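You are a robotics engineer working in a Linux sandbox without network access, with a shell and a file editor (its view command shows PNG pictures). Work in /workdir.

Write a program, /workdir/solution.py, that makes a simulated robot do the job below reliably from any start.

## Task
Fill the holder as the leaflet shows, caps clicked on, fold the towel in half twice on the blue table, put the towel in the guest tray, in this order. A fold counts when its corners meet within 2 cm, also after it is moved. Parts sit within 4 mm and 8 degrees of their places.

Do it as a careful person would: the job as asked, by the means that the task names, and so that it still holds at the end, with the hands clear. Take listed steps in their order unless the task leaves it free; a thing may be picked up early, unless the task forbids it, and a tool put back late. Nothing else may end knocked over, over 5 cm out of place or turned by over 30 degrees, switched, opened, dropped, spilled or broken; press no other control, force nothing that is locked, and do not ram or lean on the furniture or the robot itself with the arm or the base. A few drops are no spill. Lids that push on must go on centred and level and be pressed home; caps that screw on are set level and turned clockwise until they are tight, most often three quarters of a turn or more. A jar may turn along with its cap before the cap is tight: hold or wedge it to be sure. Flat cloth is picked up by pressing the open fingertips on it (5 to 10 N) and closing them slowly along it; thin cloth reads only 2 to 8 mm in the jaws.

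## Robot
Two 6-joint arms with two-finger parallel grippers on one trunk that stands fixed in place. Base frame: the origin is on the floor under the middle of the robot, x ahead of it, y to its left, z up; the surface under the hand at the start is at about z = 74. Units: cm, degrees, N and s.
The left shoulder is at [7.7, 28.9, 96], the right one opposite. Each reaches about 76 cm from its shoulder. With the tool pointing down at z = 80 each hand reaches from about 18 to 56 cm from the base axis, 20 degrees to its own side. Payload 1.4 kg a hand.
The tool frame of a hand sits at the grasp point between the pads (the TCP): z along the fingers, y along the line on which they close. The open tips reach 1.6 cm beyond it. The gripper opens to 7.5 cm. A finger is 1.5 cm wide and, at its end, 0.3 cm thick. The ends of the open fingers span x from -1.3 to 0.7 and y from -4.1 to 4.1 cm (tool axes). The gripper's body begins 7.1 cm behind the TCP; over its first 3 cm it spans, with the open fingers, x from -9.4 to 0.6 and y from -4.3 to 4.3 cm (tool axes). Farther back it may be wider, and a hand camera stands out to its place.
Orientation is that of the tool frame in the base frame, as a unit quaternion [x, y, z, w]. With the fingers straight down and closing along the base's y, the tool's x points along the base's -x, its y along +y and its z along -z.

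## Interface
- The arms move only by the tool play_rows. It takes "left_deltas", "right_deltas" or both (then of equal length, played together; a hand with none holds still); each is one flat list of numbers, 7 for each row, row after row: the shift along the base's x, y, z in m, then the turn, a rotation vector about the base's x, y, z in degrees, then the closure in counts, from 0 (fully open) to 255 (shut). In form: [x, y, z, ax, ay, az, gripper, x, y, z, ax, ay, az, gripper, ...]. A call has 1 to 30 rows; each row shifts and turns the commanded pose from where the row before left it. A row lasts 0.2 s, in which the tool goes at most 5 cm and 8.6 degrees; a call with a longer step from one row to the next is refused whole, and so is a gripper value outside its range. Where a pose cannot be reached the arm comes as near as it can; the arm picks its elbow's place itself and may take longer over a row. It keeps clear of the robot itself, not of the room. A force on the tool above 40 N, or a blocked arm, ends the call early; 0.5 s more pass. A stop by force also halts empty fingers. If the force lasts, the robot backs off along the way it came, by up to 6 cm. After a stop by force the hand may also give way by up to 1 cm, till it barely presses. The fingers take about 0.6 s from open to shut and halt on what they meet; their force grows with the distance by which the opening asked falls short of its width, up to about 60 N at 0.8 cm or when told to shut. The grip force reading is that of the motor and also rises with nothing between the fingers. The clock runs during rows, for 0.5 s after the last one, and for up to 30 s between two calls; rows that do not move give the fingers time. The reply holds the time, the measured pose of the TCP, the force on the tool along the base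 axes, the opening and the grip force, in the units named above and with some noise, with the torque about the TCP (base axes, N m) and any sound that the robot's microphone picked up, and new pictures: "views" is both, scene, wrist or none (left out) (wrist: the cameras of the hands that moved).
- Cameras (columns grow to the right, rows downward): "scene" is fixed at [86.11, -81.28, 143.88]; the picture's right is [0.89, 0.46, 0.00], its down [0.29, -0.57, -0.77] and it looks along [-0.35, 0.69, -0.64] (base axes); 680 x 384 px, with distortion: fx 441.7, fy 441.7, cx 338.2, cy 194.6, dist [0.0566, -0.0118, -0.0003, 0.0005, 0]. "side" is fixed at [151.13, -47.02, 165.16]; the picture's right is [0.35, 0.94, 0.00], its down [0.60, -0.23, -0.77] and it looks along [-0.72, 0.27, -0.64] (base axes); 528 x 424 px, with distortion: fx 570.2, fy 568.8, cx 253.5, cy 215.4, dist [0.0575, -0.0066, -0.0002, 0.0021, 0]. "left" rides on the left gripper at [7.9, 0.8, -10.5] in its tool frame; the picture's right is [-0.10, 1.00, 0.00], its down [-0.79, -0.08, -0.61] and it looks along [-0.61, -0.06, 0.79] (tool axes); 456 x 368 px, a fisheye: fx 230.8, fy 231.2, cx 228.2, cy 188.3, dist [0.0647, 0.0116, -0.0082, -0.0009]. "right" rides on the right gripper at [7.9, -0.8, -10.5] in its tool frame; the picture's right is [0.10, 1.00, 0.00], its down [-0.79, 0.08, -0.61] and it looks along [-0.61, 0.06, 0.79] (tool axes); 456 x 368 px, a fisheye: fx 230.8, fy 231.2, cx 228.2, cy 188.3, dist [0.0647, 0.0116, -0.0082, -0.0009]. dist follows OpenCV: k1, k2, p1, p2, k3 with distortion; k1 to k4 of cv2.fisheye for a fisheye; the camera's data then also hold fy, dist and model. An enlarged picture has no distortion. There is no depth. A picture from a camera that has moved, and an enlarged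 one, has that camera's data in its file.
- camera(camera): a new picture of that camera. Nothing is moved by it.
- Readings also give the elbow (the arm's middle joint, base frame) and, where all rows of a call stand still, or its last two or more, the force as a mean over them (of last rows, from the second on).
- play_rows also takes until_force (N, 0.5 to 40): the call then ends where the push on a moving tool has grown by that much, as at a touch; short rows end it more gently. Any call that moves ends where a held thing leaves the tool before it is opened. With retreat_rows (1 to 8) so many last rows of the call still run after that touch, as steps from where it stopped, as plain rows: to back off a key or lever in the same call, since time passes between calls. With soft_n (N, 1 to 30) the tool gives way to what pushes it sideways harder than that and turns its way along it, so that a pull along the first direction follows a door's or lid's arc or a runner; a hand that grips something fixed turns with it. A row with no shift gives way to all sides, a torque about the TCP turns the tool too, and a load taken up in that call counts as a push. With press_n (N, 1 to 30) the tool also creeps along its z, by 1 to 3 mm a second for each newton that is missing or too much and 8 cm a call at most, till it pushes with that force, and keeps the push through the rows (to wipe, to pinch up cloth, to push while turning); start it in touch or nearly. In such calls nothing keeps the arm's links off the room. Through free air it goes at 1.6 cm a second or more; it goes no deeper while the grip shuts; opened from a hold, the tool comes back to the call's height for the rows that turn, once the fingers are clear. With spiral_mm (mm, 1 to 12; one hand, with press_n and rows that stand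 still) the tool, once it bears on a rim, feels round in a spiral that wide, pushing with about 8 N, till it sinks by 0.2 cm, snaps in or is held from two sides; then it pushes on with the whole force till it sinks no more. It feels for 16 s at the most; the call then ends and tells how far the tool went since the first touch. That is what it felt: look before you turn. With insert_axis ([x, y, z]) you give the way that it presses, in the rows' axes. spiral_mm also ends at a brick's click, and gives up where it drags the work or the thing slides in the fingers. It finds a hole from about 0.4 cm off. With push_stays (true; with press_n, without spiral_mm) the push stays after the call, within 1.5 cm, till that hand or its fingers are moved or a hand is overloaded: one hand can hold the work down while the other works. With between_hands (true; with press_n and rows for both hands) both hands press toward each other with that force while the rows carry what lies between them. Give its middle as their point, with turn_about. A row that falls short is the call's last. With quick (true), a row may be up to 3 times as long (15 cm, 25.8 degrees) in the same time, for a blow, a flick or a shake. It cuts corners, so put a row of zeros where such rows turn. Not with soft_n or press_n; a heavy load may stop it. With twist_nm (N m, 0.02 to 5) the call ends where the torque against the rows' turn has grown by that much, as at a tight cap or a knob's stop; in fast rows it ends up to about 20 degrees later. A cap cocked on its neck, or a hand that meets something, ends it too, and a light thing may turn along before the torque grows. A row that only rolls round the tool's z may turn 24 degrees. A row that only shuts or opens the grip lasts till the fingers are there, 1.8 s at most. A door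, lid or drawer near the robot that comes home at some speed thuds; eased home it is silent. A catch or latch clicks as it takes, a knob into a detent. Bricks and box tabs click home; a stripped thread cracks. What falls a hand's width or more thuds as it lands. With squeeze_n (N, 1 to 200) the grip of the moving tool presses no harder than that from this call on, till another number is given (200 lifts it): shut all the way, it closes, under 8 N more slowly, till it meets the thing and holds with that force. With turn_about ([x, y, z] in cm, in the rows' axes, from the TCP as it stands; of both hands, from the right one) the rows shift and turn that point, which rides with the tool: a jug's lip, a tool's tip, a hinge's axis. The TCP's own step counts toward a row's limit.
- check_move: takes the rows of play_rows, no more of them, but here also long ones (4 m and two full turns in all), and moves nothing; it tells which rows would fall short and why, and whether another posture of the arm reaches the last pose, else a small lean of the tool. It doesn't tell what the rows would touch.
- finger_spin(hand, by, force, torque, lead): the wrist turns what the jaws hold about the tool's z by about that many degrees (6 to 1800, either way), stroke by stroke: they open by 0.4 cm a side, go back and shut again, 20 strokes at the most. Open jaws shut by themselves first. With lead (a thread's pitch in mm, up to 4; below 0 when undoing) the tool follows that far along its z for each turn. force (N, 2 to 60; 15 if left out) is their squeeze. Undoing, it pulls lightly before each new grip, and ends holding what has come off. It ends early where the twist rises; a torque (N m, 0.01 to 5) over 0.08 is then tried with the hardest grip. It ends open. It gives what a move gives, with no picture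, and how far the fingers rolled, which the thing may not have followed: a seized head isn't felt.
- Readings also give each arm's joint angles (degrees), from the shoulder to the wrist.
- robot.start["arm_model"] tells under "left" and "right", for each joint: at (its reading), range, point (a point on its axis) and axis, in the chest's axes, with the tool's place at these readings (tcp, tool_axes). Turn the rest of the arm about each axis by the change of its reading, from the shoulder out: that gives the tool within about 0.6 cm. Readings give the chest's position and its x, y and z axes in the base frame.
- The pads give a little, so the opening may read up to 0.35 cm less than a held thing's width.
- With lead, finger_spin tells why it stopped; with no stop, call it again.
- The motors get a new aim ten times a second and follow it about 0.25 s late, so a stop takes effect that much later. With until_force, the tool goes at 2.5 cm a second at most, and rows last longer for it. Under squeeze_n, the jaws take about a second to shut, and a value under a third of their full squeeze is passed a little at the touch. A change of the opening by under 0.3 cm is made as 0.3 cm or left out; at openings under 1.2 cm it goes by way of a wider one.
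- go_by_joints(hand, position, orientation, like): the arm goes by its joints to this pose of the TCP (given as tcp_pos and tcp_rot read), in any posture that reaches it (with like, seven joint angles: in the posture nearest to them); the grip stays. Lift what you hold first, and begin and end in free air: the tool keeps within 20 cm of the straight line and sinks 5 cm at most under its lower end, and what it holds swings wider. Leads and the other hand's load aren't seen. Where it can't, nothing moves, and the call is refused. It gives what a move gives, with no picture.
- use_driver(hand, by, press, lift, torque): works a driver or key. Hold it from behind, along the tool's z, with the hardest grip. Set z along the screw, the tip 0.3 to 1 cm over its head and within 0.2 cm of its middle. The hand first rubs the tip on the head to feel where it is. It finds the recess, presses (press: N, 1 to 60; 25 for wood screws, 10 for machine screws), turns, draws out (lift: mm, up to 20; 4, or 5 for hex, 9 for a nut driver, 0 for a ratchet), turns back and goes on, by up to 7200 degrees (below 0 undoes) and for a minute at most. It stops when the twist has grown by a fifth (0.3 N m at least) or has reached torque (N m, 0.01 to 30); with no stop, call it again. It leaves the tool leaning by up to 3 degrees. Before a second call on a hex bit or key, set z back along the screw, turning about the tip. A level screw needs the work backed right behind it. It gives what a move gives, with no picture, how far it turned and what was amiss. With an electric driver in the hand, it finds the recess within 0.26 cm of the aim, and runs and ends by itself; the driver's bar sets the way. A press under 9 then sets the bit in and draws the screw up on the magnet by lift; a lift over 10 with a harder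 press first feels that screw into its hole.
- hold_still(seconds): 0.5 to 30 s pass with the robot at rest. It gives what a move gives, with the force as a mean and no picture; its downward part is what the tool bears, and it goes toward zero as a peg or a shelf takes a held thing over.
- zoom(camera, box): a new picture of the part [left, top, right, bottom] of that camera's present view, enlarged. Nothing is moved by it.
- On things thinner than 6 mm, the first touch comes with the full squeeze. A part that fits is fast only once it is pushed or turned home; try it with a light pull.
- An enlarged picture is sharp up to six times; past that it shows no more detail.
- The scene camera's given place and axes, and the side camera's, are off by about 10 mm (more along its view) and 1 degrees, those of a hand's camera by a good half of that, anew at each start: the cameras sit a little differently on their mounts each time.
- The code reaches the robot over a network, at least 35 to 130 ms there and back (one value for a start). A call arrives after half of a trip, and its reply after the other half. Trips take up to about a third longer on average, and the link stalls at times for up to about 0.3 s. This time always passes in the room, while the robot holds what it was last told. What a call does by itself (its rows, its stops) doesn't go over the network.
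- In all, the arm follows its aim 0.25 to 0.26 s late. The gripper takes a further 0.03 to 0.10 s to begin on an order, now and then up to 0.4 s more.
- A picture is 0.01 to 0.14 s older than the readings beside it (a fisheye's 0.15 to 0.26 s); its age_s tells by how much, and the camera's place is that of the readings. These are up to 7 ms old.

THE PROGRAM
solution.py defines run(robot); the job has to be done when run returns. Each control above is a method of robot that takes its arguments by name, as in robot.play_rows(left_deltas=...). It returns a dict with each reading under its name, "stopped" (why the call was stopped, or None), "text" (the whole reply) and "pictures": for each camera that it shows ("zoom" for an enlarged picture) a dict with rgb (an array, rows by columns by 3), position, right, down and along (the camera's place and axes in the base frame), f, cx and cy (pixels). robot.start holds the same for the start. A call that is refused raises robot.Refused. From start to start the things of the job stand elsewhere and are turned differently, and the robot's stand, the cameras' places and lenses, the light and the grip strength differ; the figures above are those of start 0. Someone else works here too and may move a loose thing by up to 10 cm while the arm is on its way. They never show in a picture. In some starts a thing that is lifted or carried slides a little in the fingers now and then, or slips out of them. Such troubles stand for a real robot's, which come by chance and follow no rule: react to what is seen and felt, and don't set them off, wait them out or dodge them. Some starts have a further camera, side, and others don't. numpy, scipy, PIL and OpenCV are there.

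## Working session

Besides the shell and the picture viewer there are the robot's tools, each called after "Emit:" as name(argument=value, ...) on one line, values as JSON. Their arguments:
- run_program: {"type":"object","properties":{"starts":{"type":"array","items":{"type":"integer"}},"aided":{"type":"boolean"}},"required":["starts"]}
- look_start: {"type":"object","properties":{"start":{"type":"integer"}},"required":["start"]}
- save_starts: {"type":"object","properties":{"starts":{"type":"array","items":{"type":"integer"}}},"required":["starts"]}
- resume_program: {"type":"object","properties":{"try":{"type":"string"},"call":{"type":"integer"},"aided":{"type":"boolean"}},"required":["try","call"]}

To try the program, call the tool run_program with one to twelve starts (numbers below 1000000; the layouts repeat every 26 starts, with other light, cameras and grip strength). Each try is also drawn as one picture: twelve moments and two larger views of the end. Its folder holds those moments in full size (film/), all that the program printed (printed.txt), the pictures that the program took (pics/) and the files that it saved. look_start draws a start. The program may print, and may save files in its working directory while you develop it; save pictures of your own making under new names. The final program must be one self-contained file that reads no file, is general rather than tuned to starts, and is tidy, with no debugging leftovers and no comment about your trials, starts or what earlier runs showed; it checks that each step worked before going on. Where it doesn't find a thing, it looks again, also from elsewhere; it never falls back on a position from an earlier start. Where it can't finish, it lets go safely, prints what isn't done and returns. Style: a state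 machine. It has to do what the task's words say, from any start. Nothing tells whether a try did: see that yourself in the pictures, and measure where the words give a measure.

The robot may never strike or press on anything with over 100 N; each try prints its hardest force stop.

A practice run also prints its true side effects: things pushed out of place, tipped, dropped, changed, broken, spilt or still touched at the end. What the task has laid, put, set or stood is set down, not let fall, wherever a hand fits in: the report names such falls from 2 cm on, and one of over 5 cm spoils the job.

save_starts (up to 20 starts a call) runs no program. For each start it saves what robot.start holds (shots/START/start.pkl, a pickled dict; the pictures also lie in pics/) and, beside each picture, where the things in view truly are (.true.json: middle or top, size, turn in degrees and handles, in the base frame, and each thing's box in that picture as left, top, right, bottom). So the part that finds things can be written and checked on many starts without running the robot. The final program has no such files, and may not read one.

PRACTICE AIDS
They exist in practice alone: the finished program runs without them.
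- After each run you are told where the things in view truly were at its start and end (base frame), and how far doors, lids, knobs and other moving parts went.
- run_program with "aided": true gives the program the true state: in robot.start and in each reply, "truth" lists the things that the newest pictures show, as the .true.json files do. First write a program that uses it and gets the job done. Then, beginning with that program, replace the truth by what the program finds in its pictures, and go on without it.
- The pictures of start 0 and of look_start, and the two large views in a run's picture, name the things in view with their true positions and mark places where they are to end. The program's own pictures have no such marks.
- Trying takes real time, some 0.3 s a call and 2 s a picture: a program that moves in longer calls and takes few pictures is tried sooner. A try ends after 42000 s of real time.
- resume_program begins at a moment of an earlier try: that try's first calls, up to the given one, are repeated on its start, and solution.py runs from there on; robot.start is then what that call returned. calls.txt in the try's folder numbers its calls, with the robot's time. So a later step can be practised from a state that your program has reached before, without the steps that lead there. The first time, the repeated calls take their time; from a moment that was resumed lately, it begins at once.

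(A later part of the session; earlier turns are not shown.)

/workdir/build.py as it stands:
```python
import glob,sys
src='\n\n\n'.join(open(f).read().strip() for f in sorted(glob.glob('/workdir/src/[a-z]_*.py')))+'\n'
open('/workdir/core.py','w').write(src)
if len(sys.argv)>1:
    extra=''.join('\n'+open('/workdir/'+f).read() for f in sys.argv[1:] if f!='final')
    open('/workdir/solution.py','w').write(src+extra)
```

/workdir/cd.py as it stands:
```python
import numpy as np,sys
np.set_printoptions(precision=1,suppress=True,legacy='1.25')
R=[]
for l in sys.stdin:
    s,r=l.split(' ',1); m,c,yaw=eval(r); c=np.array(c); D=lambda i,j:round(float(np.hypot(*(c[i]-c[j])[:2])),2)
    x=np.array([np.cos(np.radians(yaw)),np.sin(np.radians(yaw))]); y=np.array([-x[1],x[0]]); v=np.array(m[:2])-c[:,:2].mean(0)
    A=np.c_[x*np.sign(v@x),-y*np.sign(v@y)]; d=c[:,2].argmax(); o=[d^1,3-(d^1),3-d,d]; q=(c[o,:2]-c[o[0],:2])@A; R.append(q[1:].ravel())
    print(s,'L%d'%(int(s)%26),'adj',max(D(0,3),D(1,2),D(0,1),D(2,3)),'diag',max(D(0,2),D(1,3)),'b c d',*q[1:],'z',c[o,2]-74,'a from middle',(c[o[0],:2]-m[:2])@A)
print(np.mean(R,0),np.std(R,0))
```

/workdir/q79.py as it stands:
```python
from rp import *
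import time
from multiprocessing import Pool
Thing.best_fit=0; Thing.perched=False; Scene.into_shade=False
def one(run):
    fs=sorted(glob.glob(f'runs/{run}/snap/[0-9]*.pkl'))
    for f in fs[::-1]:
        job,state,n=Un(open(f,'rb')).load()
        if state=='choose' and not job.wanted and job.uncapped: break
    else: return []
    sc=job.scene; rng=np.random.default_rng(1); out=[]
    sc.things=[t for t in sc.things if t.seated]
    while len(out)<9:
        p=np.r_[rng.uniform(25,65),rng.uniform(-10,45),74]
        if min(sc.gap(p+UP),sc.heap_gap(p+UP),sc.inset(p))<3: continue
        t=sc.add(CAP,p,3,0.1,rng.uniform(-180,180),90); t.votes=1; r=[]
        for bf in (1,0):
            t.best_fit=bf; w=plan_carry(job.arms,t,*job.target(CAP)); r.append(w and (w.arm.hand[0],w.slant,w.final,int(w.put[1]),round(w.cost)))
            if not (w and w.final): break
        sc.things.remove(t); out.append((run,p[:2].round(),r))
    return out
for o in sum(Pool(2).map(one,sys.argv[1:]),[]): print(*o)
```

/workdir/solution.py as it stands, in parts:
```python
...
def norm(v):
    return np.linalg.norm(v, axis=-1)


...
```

```bash
cd /workdir && for d in runs/1[3-5][0-9]_*/snap; do echo -n "$d:$(ls $d | wc -l) "; done; sed -i "s/if state=='choose' and not job.wanted and job.uncapped: break/if job.scene.table is not None and any(t.seated and t.kind<4 for t in job.scene.things): break/; s/^    sc.things=\[t for t in sc.things if t.seated\]/    sc.things=[t for t in sc.things if t.seated]; min(sc.things,key=lambda t:t.kind).capped=False\n    for a in job.arms: a.load=None/" q79.py;  time timeout 250 python q79.py 142_start401 142_start403 142_start405 142_start409 142_start412 149_start438 142_start402 142_start410 142_start411
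```

```text
runs/139_start309/snap:8 runs/141_start400/snap:37 runs/141_start401/snap:1 runs/141_start402/snap:26 runs/141_start403/snap:89 runs/141_start404/snap:27 runs/141_start405/snap:7 runs/141_start408/snap:1 runs/141_start409/snap:12 runs/142_start401/snap:7 runs/142_start402/snap:83 runs/142_start403/snap:18 runs/142_start405/snap:11 runs/142_start409/snap:32 runs/142_start410/snap:1 runs/142_start411/snap:3 runs/142_start412/snap:45 runs/143_start411/snap:15 runs/144_start402/snap:37 runs/145_start410/snap:47 runs/147_start427/snap:38 runs/147_start431/snap:46 runs/149_start438/snap:31 runs/149_start440/snap:34 runs/150_start438/snap:8 142_start401 [45. 42.] [('l', -46.0, True, 0, 8), ('l', -40.0, False, 0, 14)]
142_start401 [42. 36.] [('l', 65.0, True, 0, 8), ('l', 90.0, False, 90, 10)]
142_start401 [38. 33.] [('l', 65.0, True, 0, 7), ('l', 52.5, False, 0, 13)]
142_start401 [35. 31.] [('l', 65.0, True, 0, 7), ('l', 52.5, False, 0, 14)]
142_start401 [44. 44.] [('l', -46.0, True, 0, 8), ('l', -40.0, False, 0, 14)]
142_start401 [36. -1.] [('l', -46.0, True, 0, 8), ('l', -40.0, False, 0, 14)]
142_start401 [50. 33.] [('l', 142.0, False, 90, 16)]
142_start401 [62. -8.] [('r', 142.0, False, 90, 48)]
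142_start401 [43. -7.] [('r', 142.0, False, 90, 16)]
142_start403 [45. 42.] [('l', -46.0, True, 0, 9), ('l', -40.0, False, 0, 16)]
142_start403 [42. 36.] [('l', 90.0, False, 90, 10)]
142_start403 [55. 20.] [('l', 142.0, False, 90, 16)]
142_start403 [35. 31.] [('l', 65.0, True, 0, 8), ('l', 52.5, False, 0, 15)]
142_start403 [44. 44.] [('l', -46.0, True, 0, 9), ('l', -40.0, False, 0, 16)]
142_start403 [54. 20.] [('l', -90.0, False, -90, 13)]
142_start403 [31. 43.] [('l', 65.0, True, 0, 7), ('l', 90.0, False, 90, 10)]
142_start403 [30. 24.] [('l', 65.0, True, 0, 8), ('l', 52.5, False, 0, 15)]
142_start403 [50. 40.] [('l', -46.0, True, 0, 9), ('l', -40.0, False, 0, 15)]
142_start405 [45. 42.] [('l', -46.0, True, 0, 8), ('l', -40.0, False, 0, 14)]
142_start405 [42. 36.] [('l', 65.0, True, 0, 13), ('l', 90.0, False, 90, 10)]
142_start405 [38. 33.] [('l', 65.0, True, 0, 7), ('l', 90.0, False, 90, 10)]
142_start405 [35. 31.] [('l', 65.0, True, 0, 7), ('l', 52.5, False, 0, 13)]
142_start405 [44. 44.] [('l', -46.0, True, 0, 8), ('l', -40.0, False, 0, 14)]
142_start405 [30. 24.] [('l', 65.0, True, 0, 8), ('l', 52.5, False, 0, 13)]
142_start405 [50. 40.] [('l', -46.0, True, 0, 8), ('l', -40.0, False, 0, 13)]
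142_start405 [27. 25.] [('l', -46.0, True, 0, 9), ('l', -40.0, False, 0, 16)]
142_start405 [59. 18.] [('l', 142.0, False, 90, 49)]
142_start409 [45. 42.] [('l', -40.0, False, 0, 15)]
142_start409 [42. 36.] [('l', 65.0, True, 0, 11), ('l', 90.0, False, 90, 11)]
142_start409 [55. 20.] [('l', 142.0, False, 90, 17)]
142_start409 [43. -3.] [('r', -90.0, False, -90, 15)]
142_start409 [33.  4.] [('l', 54.5, True, 0, 13), ('l', -40.0, False, 0, 15)]
142_start409 [36. 17.] [('r', 60.0, True, 0, 9), ('r', 52.5, False, 0, 14)]
142_start409 [63. 30.] [('l', 142.0, False, 90, 17)]
142_start409 [64. 18.] [('l', -40.0, False, 0, 51)]
142_start409 [50. 33.] [('l', 90.0, False, 90, 11)]
142_start412 [45. 42.] [('l', -40.0, False, 0, 14)]
142_start412 [42. 36.] [('l', 65.0, True, 0, 11), ('l', 90.0, False, 90, 11)]
142_start412 [38. 33.] [('l', 60.0, True, 0, 8), ('l', 52.5, False, 0, 14)]
142_start412 [35. 31.] [('l', 60.0, True, 0, 8), ('l', 52.5, False, 0, 14)]
142_start412 [44. 44.] [('l', -40.0, False, 0, 14)]
142_start412 [30. 24.] [('l', 60.0, True, 0, 8), ('l', 52.5, False, 0, 14)]
142_start412 [50. 40.] [('l', -40.0, False, 0, 13)]
142_start412 [46. 15.] [('l', -90.0, False, -90, 43)]
142_start412 [51. 37.] [('l', 90.0, False, 90, 11)]
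149_start438 [45. 42.] [('l', -46.0, True, 0, 8), ('l', -40.0, False, 0, 14)]
149_start438 [42. 36.] [('l', 65.0, True, 0, 13), ('l', 90.0, False, 90, 10)]
149_start438 [38. 33.] [('l', 65.0, True, 0, 7), ('l', 52.5, False, 0, 14)]
149_start438 [35. 31.] [('l', 65.0, True, 0, 7), ('l', 52.5, False, 0, 14)]
149_start438 [44. 44.] [('l', -46.0, True, 0, 8), ('l', -40.0, False, 0, 14)]
149_start438 [30. 24.] [('l', 65.0, True, 0, 8), ('l', 52.5, False, 0, 14)]
149_start438 [50. 40.] [('l', -46.0, True, 0, 7), ('l', -40.0, False, 0, 14)]
149_start438 [46. 15.] [('l', -90.0, False, -90, 43)]
149_start438 [51. 37.] [('l', 90.0, False, 90, 10)]
142_start402 [45. 42.] [('l', -40.0, False, 0, 15)]
142_start402 [63.  7.] [('l', 142.0, False, 90, 17)]
142_start402 [58. 13.] [('l', 142.0, False, 90, 16)]
142_start402 [47.  8.] [('l', -40.0, False, 0, 15)]
142_start402 [37. 15.] [('r', -46.0, True, 0, 8), ('l', 52.5, False, 0, 14)]
142_start402 [41.  1.] [('l', 90.0, False, 90, 12)]
142_start402 [55.  5.] [('l', 142.0, False, 90, 49)]
142_start402 [64. 43.] [('l', 142.0, False, 90, 50)]
142_start402 [47.  5.] [('r', -46.0, True, 0, 8), ('r', -40.0, False, 0, 16)]
142_start411 [45. 42.] [('l', -40.0, False, 0, 15)]
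142_start411 [42. 36.] [('l', 65.0, True, 0, 9), ('l', 90.0, False, 90, 11)]
142_start411 [55. 20.] [('l', 142.0, False, 90, 17)]
142_start411 [41.  1.] [('r', -40.0, True, 0, 10), ('r', -40.0, False, 0, 15)]
142_start411 [44. 44.] [('l', -40.0, False, 0, 15)]
142_start411 [54. 20.] [('l', 90.0, False, 90, 12)]
142_start411 [31. 43.] [('l', 65.0, True, 0, 8), ('l', 90.0, False, 90, 11)]
142_start411 [30. 24.] [('l', 60.0, True, 0, 8), ('l', 52.5, False, 0, 15)]
142_start411 [50. 40.] [('l', -40.0, False, 0, 14)]
real	2m54.784s
user	5m11.158s
sys	0m5.550s
```

```bash
cd /workdir && python build.py final && python lint.py && diff solution.py solution_152.py; ls FILM 2>/dev/null
```

```text
unused []
long [] 48
885c885
<         self.failures = self.checks = self.votes = self.best_fit = 0
---
>         self.failures = self.checks = self.votes = 0
894,896c894,895
<         """Whether its pose is sure enough for it to be taken straight to its place; a fallen cap may rest on its rim."""
<         cocked = self.kind == CAP and self.attitude == 90 and self.best_fit < 0.9
<         return self.oriented and not self.perched and not cocked
---
>         """Whether its pose is sure enough for it to be taken straight to its place."""
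>         return self.oriented and not self.perched
1212d1210
<                 thing.best_fit = max(thing.best_fit, quality)
2015c2013
<         thing.failures, thing.votes, thing.best_fit = way.thing.failures, 1, 1
---
>         thing.failures, thing.votes = way.thing.failures, 1
```

Emit:
run_program(starts=[468,469,470,471,472,473,474,475,476,477])

```text
start 468: the program ran to its end; ended at 870 s after 448 calls; force stops 0; side effects: none; picture: runs/153_start468/film.png
truly, at the start (base frame, cm): mini shampoo bottle middle [22.2, 4.5, 77.6], turned -44.0 degrees; mini hair oil bottle middle [37.7, 16.0, 77.6], turned 0.0 degrees; mini body wash bottle middle [39.8, 27.1, 77.6], turned 13.0 degrees; mini lotion bottle middle [32.6, -6.4, 77.6], turned -63.0 degrees; talc shaker middle [45.0, 12.4, 77.3], turned -27.0 degrees; bottle cap middle [21.5, 10.8, 74.8], turned -145.0 degrees; bottle cap middle [32.0, 6.0, 74.8], turned -31.0 degrees; bottle cap middle [32.2, 20.5, 74.8], turned -26.0 degrees; bottle cap middle [46.5, 3.4, 74.8], turned 89.0 degrees; towel middle [53.1, -16.4, 76.1], its own corners [[44.6, -13.7, 74.3], [55.3, -21.4, 74.3], [56.1, -24.1, 77.1], [46.2, -5.3, 74.3]], 24% lying open; blue table top [64.3, 4.9, 74.0], turned -45.0 degrees; tray top [75.0, -30.8, 74.5], turned -31.0 degrees; bottle holder middle [63.3, 3.9, 75.2], turned -45.0 degrees
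truly, at the end (base frame, cm): mini shampoo bottle middle [55.2, 11.8, 78.4], turned 105.0 degrees; mini hair oil bottle middle [59.3, 7.9, 78.4], turned 2.0 degrees; mini body wash bottle middle [63.3, 3.9, 78.4], turned -6.0 degrees; mini lotion bottle middle [67.4, 0.0, 78.4], turned -81.0 degrees; talc shaker middle [71.3, -4.0, 78.1], turned -53.0 degrees; bottle cap middle [59.3, 7.9, 81.9], turned 153.0 degrees; bottle cap middle [67.4, 0.0, 81.9], turned -59.0 degrees; bottle cap middle [55.2, 11.8, 81.9], turned -34.0 degrees; bottle cap middle [63.3, 3.9, 81.9], turned 98.0 degrees; towel middle [73.9, -31.7, 76.0], its own corners [[63.7, -36.0, 76.6], [64.3, -36.4, 74.8], [63.5, -36.5, 75.3], [63.3, -36.4, 76.1]], 25% lying open; blue table top [64.3, 4.9, 74.0], turned -45.0 degrees; tray top [75.0, -30.8, 74.5], turned -31.0 degrees
Setback in put: the left arm stopped: stopped in row 4 (left hand): the held thing left the tool; the commanded pose is now the measured one.
Setback in put: the right arm stopped: stopped in row 13 (right hand): the held thing left the tool; the commanded pose is now the measured one.
Done: the holder is filled and the folded towel lies in the tray.

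start 469: the program ran to its end; ended at 812 s after 451 calls; force stops 0; side effects: none; picture: runs/153_start469/film.png
truly, at the start (base frame, cm): mini shampoo bottle middle [39.1, 24.1, 77.6], turned 162.0 degrees; mini hair oil bottle middle [45.8, 20.2, 77.6], turned -49.0 degrees; mini body wash bottle middle [63.1, 29.2, 77.6], turned 98.0 degrees; mini lotion bottle middle [47.6, 12.4, 77.6], turned -126.0 degrees; talc shaker middle [62.0, 17.8, 77.3], turned 94.0 degrees; bottle cap middle [56.7, 24.6, 74.8], turned -175.0 degrees; bottle cap middle [47.8, 29.6, 74.8], turned -65.0 degrees; bottle cap middle [49.8, 39.3, 74.8], turned -116.0 degrees; bottle cap middle [41.1, 12.0, 74.8], turned -56.0 degrees; towel middle [38.3, -7.9, 76.2], its own corners [[33.3, 1.0, 74.3], [35.7, -12.7, 74.3], [36.0, -19.7, 76.2], [40.3, 4.4, 74.3]], 25% lying open; blue table top [59.0, -2.0, 74.0], turned -90.0 degrees; tray top [43.5, -34.5, 74.5], turned -79.0 degrees; bottle holder middle [57.5, -2.0, 75.2], turned -90.0 degrees; guest tray middle [43.5, -34.5, 75.4], turned -79.0 degrees
truly, at the end (base frame, cm): mini shampoo bottle middle [57.6, 9.1, 78.4], turned 119.0 degrees; mini hair oil bottle middle [57.6, 3.5, 78.4], turned -77.0 degrees; mini body wash bottle middle [57.6, -1.9, 78.4], turned 67.0 degrees; mini lotion bottle middle [57.5, -7.6, 78.4], turned 175.0 degrees; talc shaker middle [57.6, -13.2, 78.1], turned 81.0 degrees; bottle cap middle [57.6, -1.9, 81.9], turned 160.0 degrees; bottle cap middle [57.6, 3.5, 81.9], turned -92.0 degrees; bottle cap middle [57.6, 9.1, 81.9], turned -151.0 degrees; bottle cap middle [57.5, -7.6, 81.9], turned -82.0 degrees; towel middle [43.1, -34.0, 75.9], its own corners [[32.9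, -31.2, 74.8], [33.2, -30.0, 77.4], [31.9, -30.9, 76.7], [32.0, -30.9, 74.9]], 26% lying open; blue table top [59.0, -2.0, 74.0], turned -90.0 degrees; tray top [43.5, -34.5, 74.5], turned -79.0 degrees; guest tray middle [43.5, -34.5, 75.4], turned -79.0 degrees
Done: the holder is filled and the folded towel lies in the tray.

start 470: the program ran to its end; ended at 597 s after 366 calls; force stops 0; side effects: none; picture: runs/153_start470/film.png
truly, at the start (base frame, cm): mini shampoo bottle middle [41.1, 31.4, 77.6], turned 142.0 degrees; mini hair oil bottle middle [34.6, 44.3, 77.6], turned 103.0 degrees; mini body wash bottle middle [54.0, 56.1, 77.6], turned 42.0 degrees; mini lotion bottle middle [27.9, 45.7, 77.6], turned -70.0 degrees; talc shaker middle [40.2, 38.6, 77.3], turned 101.0 degrees; bottle cap middle [54.5, 44.8, 74.8], turned 1.0 degrees; bottle cap middle [65.0, 42.8, 74.8], turned 104.0 degrees; bottle cap middle [53.5, 38.2, 74.8], turned 4.0 degrees; bottle cap middle [47.5, 35.4, 74.8], turned 57.0 degrees; towel middle [43.0, 13.5, 76.1], its own corners [[44.4, 22.6, 74.3], [38.2, 10.8, 74.3], [36.0, 10.0, 77.1], [52.5, 21.3, 74.4]], 23% lying open; blue table top [59.0, 18.0, 74.0], turned -90.0 degrees; tray top [45.3, -10.5, 74.5], turned -93.0 degrees; guest tray middle [45.3, -10.5, 75.4], turned -93.0 degrees; bottle holder middle [57.5, 18.0, 75.2], turned -90.0 degrees
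truly, at the end (base frame, cm): mini shampoo bottle middle [57.5, 29.1, 78.4], turned 94.0 degrees; mini hair oil bottle middle [57.5, 23.8, 78.4], turned 70.0 degrees; mini body wash bottle middle [57.5, 18.0, 78.4], turned -45.0 degrees; mini lotion bottle middle [57.4, 12.5, 78.4], turned -111.0 degrees; talc shaker middle [57.6, 6.7, 78.1], turned 76.0 degrees; bottle cap middle [57.5, 18.0, 81.9], turned -29.0 degrees; bottle cap middle [57.5, 29.1, 81.9], turned 91.0 degrees; bottle cap middle [57.5, 23.8, 81.9], turned -12.0 degrees; bottle cap middle [57.4, 12.5, 81.9], turned 31.0 degrees; towel middle [45.5, -9.3, 75.9], its own corners [[35.8, -3.6, 74.8], [36.3, -3.2, 76.7], [35.7, -3.2, 76.1], [35.1, -4.3, 75.1]], 26% lying open; blue table top [59.0, 18.0, 74.0], turned -90.0 degrees; tray top [45.3, -10.5, 74.5], turned -93.0 degrees
Done: the holder is filled and the folded towel lies in the tray.

start 471: the program ran to its end; ended at 790 s after 439 calls; force stops 0; side effects: none; picture: runs/153_start471/film.png
truly, at the start (base frame, cm): mini shampoo bottle middle [51.7, 18.0, 77.6], turned 176.0 degrees; mini hair oil bottle middle [76.4, 18.5, 77.6], turned 27.0 degrees; mini body wash bottle middle [32.2, 11.8, 77.6], turned 161.0 degrees; mini lotion bottle middle [62.8, 14.0, 77.6], turned -108.0 degrees; talc shaker middle [52.3, 7.5, 77.3], turned 70.0 degrees; bottle cap middle [45.7, 26.6, 74.8], turned -64.0 degrees; bottle cap middle [54.1, 23.5, 74.8], turned 90.0 degrees; bottle cap middle [52.6, 38.8, 74.8], turned -158.0 degrees; bottle cap middle [46.7, 10.9, 74.8], turned 67.0 degrees; towel middle [46.9, -14.5, 76.3], its own corners [[43.2, -5.2, 74.3], [43.0, -18.4, 74.3], [44.2, -27.9, 74.3],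 [49.9, -3.7, 74.3]], 26% lying open; blue table top [64.0, -7.0, 74.0], turned -90.0 degrees; tray top [48.1, -42.3, 74.5], turned -119.0 degrees; guest tray middle [48.1, -42.3, 75.4], turned -119.0 degrees; bottle holder middle [62.5, -7.0, 75.2], turned -90.0 degrees
truly, at the end (base frame, cm): mini shampoo bottle middle [62.4, 4.3, 78.4], turned 136.0 degrees; mini hair oil bottle middle [62.4, -1.3, 78.4], turned -9.0 degrees; mini body wash bottle middle [62.4, -6.9, 78.4], turned 178.0 degrees; mini lotion bottle middle [62.4, -12.7, 78.4], turned -144.0 degrees; talc shaker middle [62.6, -18.1, 78.1], turned 59.0 degrees; bottle cap middle [62.4, -6.9, 81.9], turned -93.0 degrees; bottle cap middle [62.4, -1.3, 81.9], turned 70.0 degrees; bottle cap middle [62.4, 4.3, 81.9], turned 166.0 degrees; bottle cap middle [62.4, -12.7, 81.9], turned 39.0 degrees; towel middle [48.0, -42.8, 75.7], its own corners [[42.6, -32.8, 75.4], [42.7, -32.3, 75.9], [44.5, -32.5, 77.0], [43.0, -32.6, 74.9]], 27% lying open; blue table top [64.0, -7.0, 74.0], turned -90.0 degrees; tray top [48.1, -42.3, 74.5], turned -119.0 degrees; guest tray middle [48.1, -42.3, 75.4], turned -119.0 degrees
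Done: the holder is filled and the folded towel lies in the tray.

start 472: the program ran to its end; ended at 1144 s after 653 calls; force stops 0; side effects: none; picture: runs/153_start472/film.png
truly, at the start (base frame, cm): mini shampoo bottle middle [34.3, 53.0, 77.6], turned -91.0 degrees; mini hair oil bottle middle [24.2, 27.5, 77.6], turned 127.0 degrees; mini body wash bottle middle [24.8, 61.6, 77.6], turned 143.0 degrees; mini lotion bottle middle [17.9, 60.2, 77.6], turned -6.0 degrees; talc shaker middle [36.6, 66.9, 77.3], turned 11.0 degrees; bottle cap middle [5.5, 45.2, 74.8], turned -90.0 degrees; bottle cap middle [24.7, 36.7, 74.8], turned 48.0 degrees; bottle cap middle [31.8, 47.9, 74.8], turned -61.0 degrees; bottle cap middle [23.6, 46.9, 74.8], turned -168.0 degrees; towel middle [40.3, 22.2, 76.1], its own corners [[35.9, 29.8, 74.3], [38.6, 17.0, 74.3], [37.1, 15.2, 76.9], [43.8, 34.2, 74.3]], 24% lying open; blue table top [50.2, 40.3, 74.0], turned -45.0 degrees; tray top [65.7, 8.3, 74.5], turned -51.0 degrees; bottle holder middle [49.1, 39.2, 75.2], turned -45.0 degrees; guest tray middle [65.7, 8.3, 75.4], turned -51.0 degrees
truly, at the end (base frame, cm): mini shampoo bottle middle [41.2, 47.0, 78.4], turned -60.0 degrees; mini hair oil bottle middle [45.3, 43.1, 78.4], turned -148.0 degrees; mini body wash bottle middle [49.1, 39.4, 78.4], turned 50.0 degrees; mini lotion bottle middle [53.1, 35.5, 78.4], turned -67.0 degrees; talc shaker middle [57.2, 31.3, 78.1], turned -37.0 degrees; bottle cap middle [41.2, 47.0, 81.9], turned -64.0 degrees; bottle cap middle [45.3, 43.1, 81.9], turned 17.0 degrees; bottle cap middle [53.1, 35.5, 81.9], turned -104.0 degrees; bottle cap middle [49.1, 39.4, 81.9], turned -154.0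 degrees; towel middle [64.7, 8.9, 75.9], its own corners [[53.5, 6.1, 75.5], [53.6, 6.3, 74.9], [54.0, 7.2, 74.8], [54.6, 5.3, 77.0]], 25% lying open; blue table top [50.2, 40.3, 74.0], turned -45.0 degrees; tray top [65.7, 8.3, 74.5], turned -51.0 degrees; bottle holder middle [49.2, 39.2, 75.2], turned -45.0 degrees
Setback in survey: the holder is not to be seen.
Setback in survey: the pictures give no clear map of the table.
Setback in survey: the holder is not to be seen.
Setback in survey: the pictures give no clear map of the table.
Setback in survey: the holder is not to be seen.
Setback in spread_out: the right arm cannot reach that pose.
Setback in spread_out: the right arm cannot reach that pose.
Done: the holder is filled and the folded towel lies in the tray.

start 473: the program ran to its end; ended at 938 s after 495 calls; force stops 1, the hardest at 40 N; side effects: none; picture: runs/153_start473/film.png
truly, at the start (base frame, cm): mini shampoo bottle middle [62.9, 23.8, 77.6], turned -34.0 degrees; mini hair oil bottle middle [49.2, -2.2, 77.6], turned -1.0 degrees; mini body wash bottle middle [61.0, 8.9, 77.6], turned 176.0 degrees; mini lotion bottle middle [37.8, 15.1, 77.6], turned 175.0 degrees; talc shaker middle [49.3, 23.8, 77.3], turned -138.0 degrees; bottle cap middle [42.3, 2.0, 74.8], turned -66.0 degrees; bottle cap middle [57.3, 14.7, 74.8], turned -147.0 degrees; bottle cap middle [29.3, -1.4, 74.8], turned 117.0 degrees; bottle cap middle [42.4, 20.4, 74.8], turned -88.0 degrees; towel middle [39.8, -16.2, 76.1], its own corners [[42.7, -7.1, 74.3], [34.6, -17.9, 74.3], [32.4, -18.2, 76.8], [50.1, -9.2, 74.5]], 24% lying open; blue table top [59.0, -12.0, 74.0], turned -90.0 degrees; tray top [48.1, -41.3, 74.5],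 turned -102.0 degrees; bottle holder middle [57.5, -12.0, 75.2], turned -90.0 degrees; guest tray middle [48.1, -41.3, 75.4], turned -102.0 degrees
truly, at the end (base frame, cm): mini shampoo bottle middle [57.5, -0.7, 78.4], turned -58.0 degrees; mini hair oil bottle middle [57.4, -6.3, 78.4], turned 1.0 degrees; mini body wash bottle middle [57.4, -12.0, 78.4], turned 173.0 degrees; mini lotion bottle middle [57.4, -17.5, 78.4], turned 88.0 degrees; talc shaker middle [57.5, -23.1, 78.1], turned 164.0 degrees; bottle cap middle [57.4, -17.5, 81.9], turned -93.0 degrees; bottle cap middle [57.5, -0.7, 81.9], turned -162.0 degrees; bottle cap middle [57.4, -12.0, 81.9], turned 86.0 degrees; bottle cap middle [57.4, -6.3, 81.9], turned -108.0 degrees; towel middle [47.2, -41.7, 75.9], its own corners [[38.1, -34.7, 75.3], [38.0, -34.6, 76.4], [39.7, -34.5, 77.3], [38.1, -35.1, 74.8]], 25% lying open; blue table top [59.0, -12.0, 74.0], turned -90.0 degrees; tray top [48.1, -41.3, 74.5], turned -102.0 degrees; guest tray middle [48.1, -41.3, 75.4], turned -102.0 degrees
Setback in fold_lengthwise: the hands stopped: stopped in row 10 (right hand): the held thing left the tool; the commanded pose is now the measured one.
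Setback in spread_out: the hands stopped: stopped in row 20 (right hand): the held thing left the tool; the commanded pose is now the measured one.
Done: the holder is filled and the folded towel lies in the tray.

start 474: the program ran to its end; ended at 808 s after 457 calls; force stops 1, the hardest at 40 N; side effects: none; picture: runs/153_start474/film.png
truly, at the start (base frame, cm): mini shampoo bottle middle [47.7, 12.6, 77.6], turned 77.0 degrees; mini hair oil bottle middle [50.3, -3.4, 77.6], turned 110.0 degrees; mini body wash bottle middle [56.1, 30.5, 77.6], turned 128.0 degrees; mini lotion bottle middle [55.2, 11.6, 77.6], turned -19.0 degrees; talc shaker middle [28.8, 6.5, 77.3], turned 2.0 degrees; bottle cap middle [58.2, 5.9, 74.8], turned -74.0 degrees; bottle cap middle [32.8, -2.3, 74.8], turned -29.0 degrees; bottle cap middle [36.0, 9.8, 74.8], turned -11.0 degrees; bottle cap middle [42.2, 20.2, 74.8], turned 7.0 degrees; towel middle [44.4, -16.5, 76.4], its own corners [[41.8, -7.2, 74.3], [39.3, -19.4, 74.3], [37.8, -23.8, 77.9], [48.5, -4.7, 74.3]], 24% lying open; blue table top [59.0, -12.0, 74.0], turned -90.0 degrees; tray top [49.1, -52.2, 74.5], turned -106.0 degrees; bottle holder middle [57.5, -12.0, 75.2], turned -90.0 degrees
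truly, at the end (base frame, cm): mini shampoo bottle middle [57.5, -0.8, 78.4], turned 54.0 degrees; mini hair oil bottle middle [57.7, -6.4, 78.4], turned 99.0 degrees; mini body wash bottle middle [57.6, -11.9, 78.4], turned 115.0 degrees; mini lotion bottle middle [57.6, -17.5, 78.4], turned -117.0 degrees; talc shaker middle [57.6, -23.2, 78.1], turned -49.0 degrees; bottle cap middle [57.5, -0.8, 81.9], turned -34.0 degrees; bottle cap middle [57.6, -11.9, 81.9], turned -56.0 degrees; bottle cap middle [57.6, -17.5, 81.9], turned -51.0 degrees; bottle cap middle [57.7, -6.4, 81.9], turned -45.0 degrees; towel middle [48.5, -51.8, 75.7], its own corners [[40.6, -44.4, 74.8], [40.3, -44.5, 76.5], [39.6, -44.5, 75.8], [39.8, -43.8, 75.2]], 26% lying open; blue table top [59.0, -12.0, 74.0], turned -90.0 degrees; tray top [49.1, -52.2, 74.5], turned -106.0 degrees; guest tray middle [49.1, -52.2, 75.4], turned -106.0 degrees
Setback in pick: the body wash is not as it was seen before.
Done: the holder is filled and the folded towel lies in the tray.

start 475: the program ran to its end; ended at 673 s after 399 calls; force stops 0; side effects: none; picture: runs/153_start475/film.png
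truly, at the start (base frame, cm): mini shampoo bottle middle [40.4, 33.3, 77.6], turned 161.0 degrees; mini hair oil bottle middle [38.5, 55.8, 77.6], turned 54.0 degrees; mini body wash bottle middle [30.6, 24.4, 77.6], turned 17.0 degrees; mini lotion bottle middle [43.6, 42.8, 77.6], turned -162.0 degrees; talc shaker middle [31.8, 41.4, 77.3], turned -5.0 degrees; bottle cap middle [35.8, 22.4, 74.8], turned -46.0 degrees; bottle cap middle [21.2, 40.0, 74.8], turned -19.0 degrees; bottle cap middle [43.9, 27.1, 74.8], turned 70.0 degrees; bottle cap middle [25.4, 28.1, 74.8], turned -24.0 degrees; towel middle [52.0, 6.1, 76.2], its own corners [[44.9, 13.0, 74.3], [50.3, 0.8, 74.3], [52.0, -3.6, 76.5], [50.2, 18.1, 74.3]], 24% lying open; blue table top [64.3, 26.2, 74.0], turned -45.0 degrees; tray top [75.7, -10.7, 74.5], turned -36.0 degrees
truly, at the end (base frame, cm): mini shampoo bottle middle [55.4, 33.0, 78.4], turned 145.0 degrees; mini hair oil bottle middle [59.2, 29.0, 78.4], turned 0.0 degrees; mini body wash bottle middle [63.3, 25.1, 78.4], turned 56.0 degrees; mini lotion bottle middle [67.2, 21.2, 78.4], turned 171.0 degrees; talc shaker middle [71.1, 17.2, 78.1], turned 4.0 degrees; bottle cap middle [63.3, 25.1, 81.9], turned -37.0 degrees; bottle cap middle [55.4, 33.0, 81.9], turned 56.0 degrees; bottle cap middle [67.2, 21.2, 81.9], turned 66.0 degrees; bottle cap middle [59.2, 29.0, 81.9], turned 39.0 degrees; towel middle [72.3, -10.4, 76.1], its own corners [[62.2, -15.1, 75.7], [61.8, -14.5, 75.1], [62.2, -13.9, 74.8], [62.3, -14.6, 77.6]], 24% lying open; blue table top [64.3, 26.2, 74.0], turned -45.0 degrees; tray top [75.7, -10.7, 74.5], turned -36.0 degrees
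Done: the holder is filled and the folded towel lies in the tray.

start 476: the program ran to its end; ended at 989 s after 539 calls; force stops 0; side effects: none; picture: runs/153_start476/film.png
truly, at the start (base frame, cm): mini shampoo bottle middle [69.6, 21.6, 77.6], turned -65.0 degrees; mini hair oil bottle middle [47.2, 11.9, 77.6], turned -151.0 degrees; mini body wash bottle middle [44.0, 19.3, 77.6], turned 171.0 degrees; mini lotion bottle middle [50.2, 25.9, 77.6], turned -160.0 degrees; talc shaker middle [56.3, 20.4, 77.3], turned 166.0 degrees; bottle cap middle [64.5, 2.7, 74.8], turned 32.0 degrees; bottle cap middle [60.3, 9.2, 74.8], turned -127.0 degrees; bottle cap middle [55.0, 0.1, 74.8], turned 70.0 degrees; bottle cap middle [70.8, 1.9, 74.8], turned 51.0 degrees; towel middle [35.0, -3.3, 76.1], its own corners [[41.0, 4.4, 74.3], [29.8, -2.9, 74.3], [21.8, -8.8, 74.6], [47.0, 1.3, 74.3]], 26% lying open; blue table top [54.4, -14.8, 74.0], turned -135.0 degrees; tray top [23.7, -28.7, 74.5], turned -148.0 degrees; guest tray middle [23.7, -28.7, 75.4], turned -148.0 degrees; bottle holder middle [53.4, -13.8, 75.2], turned -135.0 degrees
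truly, at the end (base frame, cm): mini shampoo bottle middle [61.3, -6.0, 78.4], turned -80.0 degrees; mini hair oil bottle middle [57.4, -9.9, 78.4], turned -161.0 degrees; mini body wash bottle middle [53.3, -13.8, 78.4], turned 129.0 degrees; mini lotion bottle middle [49.4, -17.7, 78.4], turned 158.0 degrees; talc shaker middle [45.5, -21.9, 78.1], turned 125.0 degrees; bottle cap middle [57.4, -9.9, 81.9], turned 19.0 degrees; bottle cap middle [53.3, -13.8, 81.9], turned -149.0 degrees; bottle cap middle [49.4, -17.7, 81.9], turned 55.0 degrees; bottle cap middle [61.3, -6.0, 81.9], turned 28.0 degrees; towel middle [25.0, -28.2, 75.8], its own corners [[25.5, -17.2, 76.5], [24.1, -17.2, 74.8], [24.5, -16.7, 75.3], [24.1, -16.3, 75.8]], 26% lying open; blue table top [54.4, -14.8, 74.0], turned -135.0 degrees; tray top [23.7, -28.7, 74.5], turned -148.0 degrees; guest tray middle [23.7, -28.7, 75.4], turned -148.0 degrees
Setback in pick: the fingers closed to 0.0 cm on the shampoo.
Setback in pick: the cap is not as it was seen before.
Setback in pick: the cap is not as it was seen before.
Done: the holder is filled and the folded towel lies in the tray.

start 477: the program ran to its end; ended at 743 s after 416 calls; force stops 0; side effects: none; picture: runs/153_start477/film.png
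truly, at the start (base frame, cm): mini shampoo bottle middle [52.2, 16.8, 77.6], turned 161.0 degrees; mini hair oil bottle middle [68.2, 28.1, 77.6], turned -171.0 degrees; mini body wash bottle middle [55.9, 23.9, 77.6], turned -159.0 degrees; mini lotion bottle middle [36.8, 41.5, 77.6], turned -45.0 degrees; talc shaker middle [66.4, 39.8, 77.3], turned 69.0 degrees; bottle cap middle [40.2, 27.5, 74.8], turned 140.0 degrees; bottle cap middle [46.7, 25.1, 74.8], turned 162.0 degrees; bottle cap middle [35.1, 32.9, 74.8], turned -22.0 degrees; bottle cap middle [50.5, 37.2, 74.8], turned -179.0 degrees; towel middle [44.9, -0.2, 76.2], its own corners [[40.5, 7.6, 74.3], [42.4, -5.3, 74.3], [42.3, -8.3, 78.3], [47.4, 12.1, 74.4]], 23% lying open; blue table top [64.0, 3.0, 74.0], turned -90.0 degrees; tray top [49.3, -31.6, 74.5], turned -67.0 degrees; bottle holder middle [62.5, 3.0, 75.2], turned -90.0 degrees; guest tray middle [49.3, -31.6, 75.4], turned -67.0 degrees
truly, at the end (base frame, cm): mini shampoo bottle middle [62.5, 14.3, 78.4], turned 147.0 degrees; mini hair oil bottle middle [62.6, 8.7, 78.4], turned 171.0 degrees; mini body wash bottle middle [62.6, 3.1, 78.4], turned -161.0 degrees; mini lotion bottle middle [62.4, -2.6, 78.4], turned -112.0 degrees; talc shaker middle [62.5, -8.2, 78.1], turned 26.0 degrees; bottle cap middle [62.6, 3.1, 81.9], turned 119.0 degrees; bottle cap middle [62.4, -2.6, 81.9], turned 139.0 degrees; bottle cap middle [62.5, 14.3, 81.9], turned -43.0 degrees; bottle cap middle [62.6, 8.7, 81.9], turned 151.0 degrees; towel middle [48.6, -30.8, 75.7], its own corners [[37.1, -29.6, 75.1], [36.7, -29.6, 75.6], [37.8, -28.9, 76.7], [37.9, -29.2, 74.8]], 27% lying open; blue table top [64.0, 3.0, 74.0], turned -90.0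 degrees; tray top [49.3, -31.6, 74.5], turned -67.0 degrees; guest tray middle [49.3, -31.6, 75.4], turned -67.0 degrees
Done: the holder is filled and the folded towel lies in the tray.
```

```bash
cd /workdir && cp solution.py solution_153.py && cp -r src src_153 && cat > ends153.txt <<'E'
468 [73.9, -31.7, 76.0],[[63.7, -36.0, 76.6], [64.3, -36.4, 74.8], [63.5, -36.5, 75.3], [63.3, -36.4, 76.1]],-31
469 [43.1, -34.0, 75.9],[[32.9, -31.2, 74.8], [33.2, -30.0, 77.4], [31.9, -30.9, 76.7], [32.0, -30.9, 74.9]],-79
470 [45.5, -9.3, 75.9],[[35.8, -3.6, 74.8], [36.3, -3.2, 76.7], [35.7, -3.2, 76.1], [35.1, -4.3, 75.1]],-93
471 [48.0, -42.8, 75.7],[[42.6, -32.8, 75.4], [42.7, -32.3, 75.9], [44.5, -32.5, 77.0], [43.0, -32.6, 74.9]],-119
472 [64.7, 8.9, 75.9],[[53.5, 6.1, 75.5], [53.6, 6.3, 74.9], [54.0, 7.2, 74.8], [54.6, 5.3, 77.0]],-51
473 [47.2, -41.7, 75.9],[[38.1, -34.7, 75.3], [38.0, -34.6, 76.4], [39.7, -34.5, 77.3], [38.1, -35.1, 74.8]],-102
474 [48.5, -51.8, 75.7],[[40.6, -44.4, 74.8], [40.3, -44.5, 76.5], [39.6, -44.5, 75.8], [39.8, -43.8, 75.2]],-106
475 [72.3, -10.4, 76.1],[[62.2, -15.1, 75.7], [61.8, -14.5, 75.1], [62.2, -13.9, 74.8], [62.3, -14.6, 77.6]],-36
476 [25.0, -28.2, 75.8],[[25.5, -17.2, 76.5], [24.1, -17.2, 74.8], [24.5, -16.7, 75.3], [24.1, -16.3, 75.8]],-148
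477 [48.6, -30.8, 75.7],[[37.1, -29.6, 75.1], [36.7, -29.6, 75.6], [37.8, -28.9, 76.7], [37.9, -29.2, 74.8]],-67
E
python cd.py < ends153.txt; python - <<'E'
import numpy as np
D={468:((63.3,3.9,-45),[(55.2,11.8),(59.3,7.9),(63.3,3.9),(67.4,0),(71.3,-4)]),469:((57.5,-2,-90),[(57.6,9.1),(57.6,3.5),(57.6,-1.9),(57.5,-7.6),(57.6,-13.2)]),470:((57.5,18,-90),[(57.5,29.1),(57.5,23.8),(57.5,18),(57.4,12.5),(57.6,6.7)]),471:((62.5,-7,-90),[(62.4,4.3),(62.4,-1.3),(62.4,-6.9),(62.4,-12.7),(62.6,-18.1)]),472:((49.2,39.2,-45),[(41.2,47),(45.3,43.1),(49.1,39.4),(53.1,35.5),(57.2,31.3)]),473:((57.5,-12,-90),[(57.5,-.7),(57.4,-6.3),(57.4,-12),(57.4,-17.5),(57.5,-23.1)]),474:((57.5,-12,-90),[(57.5,-.8),(57.7,-6.4),(57.6,-11.9),(57.6,-17.5),(57.6,-23.2)]),475:((63.25,25.15,-45),[(55.4,33),(59.2,29),(63.3,25.1),(67.2,21.2),(71.1,17.2)]),476:((53.4,-13.8,-135),[(61.3,-6),(57.4,-9.9),(53.3,-13.8),(49.4,-17.7),(45.5,-21.9)]),477:((62.5,3,-90),[(62.5,14.3),(62.6,8.7),(62.6,3.1),(62.4,-2.6),(62.5,-8.2)])}
for s,((x,y,a),B) in D.items():
    u=np.array([np.cos(np.radians(a)),np.sin(np.radians(a))]); print(s,np.linalg.norm(np.array(B)-((x,y)+np.outer(np.arange(-2,3)*5.6,u)),axis=1).max().round(2),end='; ')
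E
ls runs/153_start472/pics/*.png | head -30 | sed 's/.*\///' | tr '\n' ' '
```

```text
468 L0 adj 0.81 diag 1.0 b c d [-0.6  0.5] [-0.9  0.5] [-0.7 -0. ] z [0.8 1.3 2.1 2.6] a from middle [-5.8  9. ]
469 L1 adj 1.58 diag 1.5 b c d [-0.5  0.8] [-0.5  0.9] [-1.1 -0.5] z [0.8 0.9 2.7 3.4] a from middle [-4.7  9.5]
470 L2 adj 1.25 diag 1.63 b c d [0.7 0.7] [-0.4  0.1] [-0.4 -0.5] z [0.8 1.1 2.1 2.7] a from middle [-5.2 10. ]
471 L3 adj 1.81 diag 1.92 b c d [0.4 0.3] [-0.1  0.4] [-0.8 -1.3] z [0.9 1.4 1.9 3. ] a from middle [-6.5  9.3]
472 L4 adj 1.99 diag 1.41 b c d [0.4 0.9] [0.5 1.1] [1.9 0.7] z [0.8 0.9 1.5 3. ] a from middle [-5.4  9.4]
473 L5 adj 1.71 diag 1.61 b c d [-0.4  0.1] [-0.5  0.2] [-0.9 -1.4] z [0.8 1.3 2.4 3.3] a from middle [-4.6 10.3]
474 L6 adj 1.0 diag 1.0 b c d [-0.4  0.9] [0.4 0.9] [0.2 0.3] z [0.8 1.2 1.8 2.5] a from middle [-4.9  9.6]
475 L7 adj 0.72 diag 1.2 b c d [0.  0.7] [0.7 1. ] [0.5 0.5] z [0.8 1.1 1.7 3.6] a from middle [-6.1  8.8]
476 L8 adj 1.66 diag 1.12 b c d [-0.6  0.2] [-0.5  0.8] [-1.2 -0.7] z [0.8 1.3 1.8 2.5] a from middle [-5.1  9.8]
477 L9 adj 1.3 diag 1.26 b c d [0.1 0.9] [-0.1  1.3] [-0.3 -0. ] z [0.8 1.1 1.6 2.7] a from middle [-5.7  9.2]
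[-0.1  0.6 -0.1  0.7 -0.3 -0.3] [0.5 0.3 0.5 0.4 0.9 0.7]
468 0.18; 469 0.14; 470 0.2; 471 0.14; 472 0.27; 473 0.14; 474 0.2; 475 0.14; 476 0.18; 477 0.14; 000_left.png 000_right.png 000_scene.png 000_side.png 001_side.png 002_scene.png 003_left.png 004_right.png 008_left.png 011_left.png 015_right.png 016_side.png 017_scene.png 018_left.png 019_right.png 021_right.png 024_right.png 028_left.png 030_left.png 033_left.png 035_left.png 038_left.png 040_left.png 041_side.png 042_scene.png 043_left.png 044_right.png 046_left.png 049_left.png 053_right.png 
```

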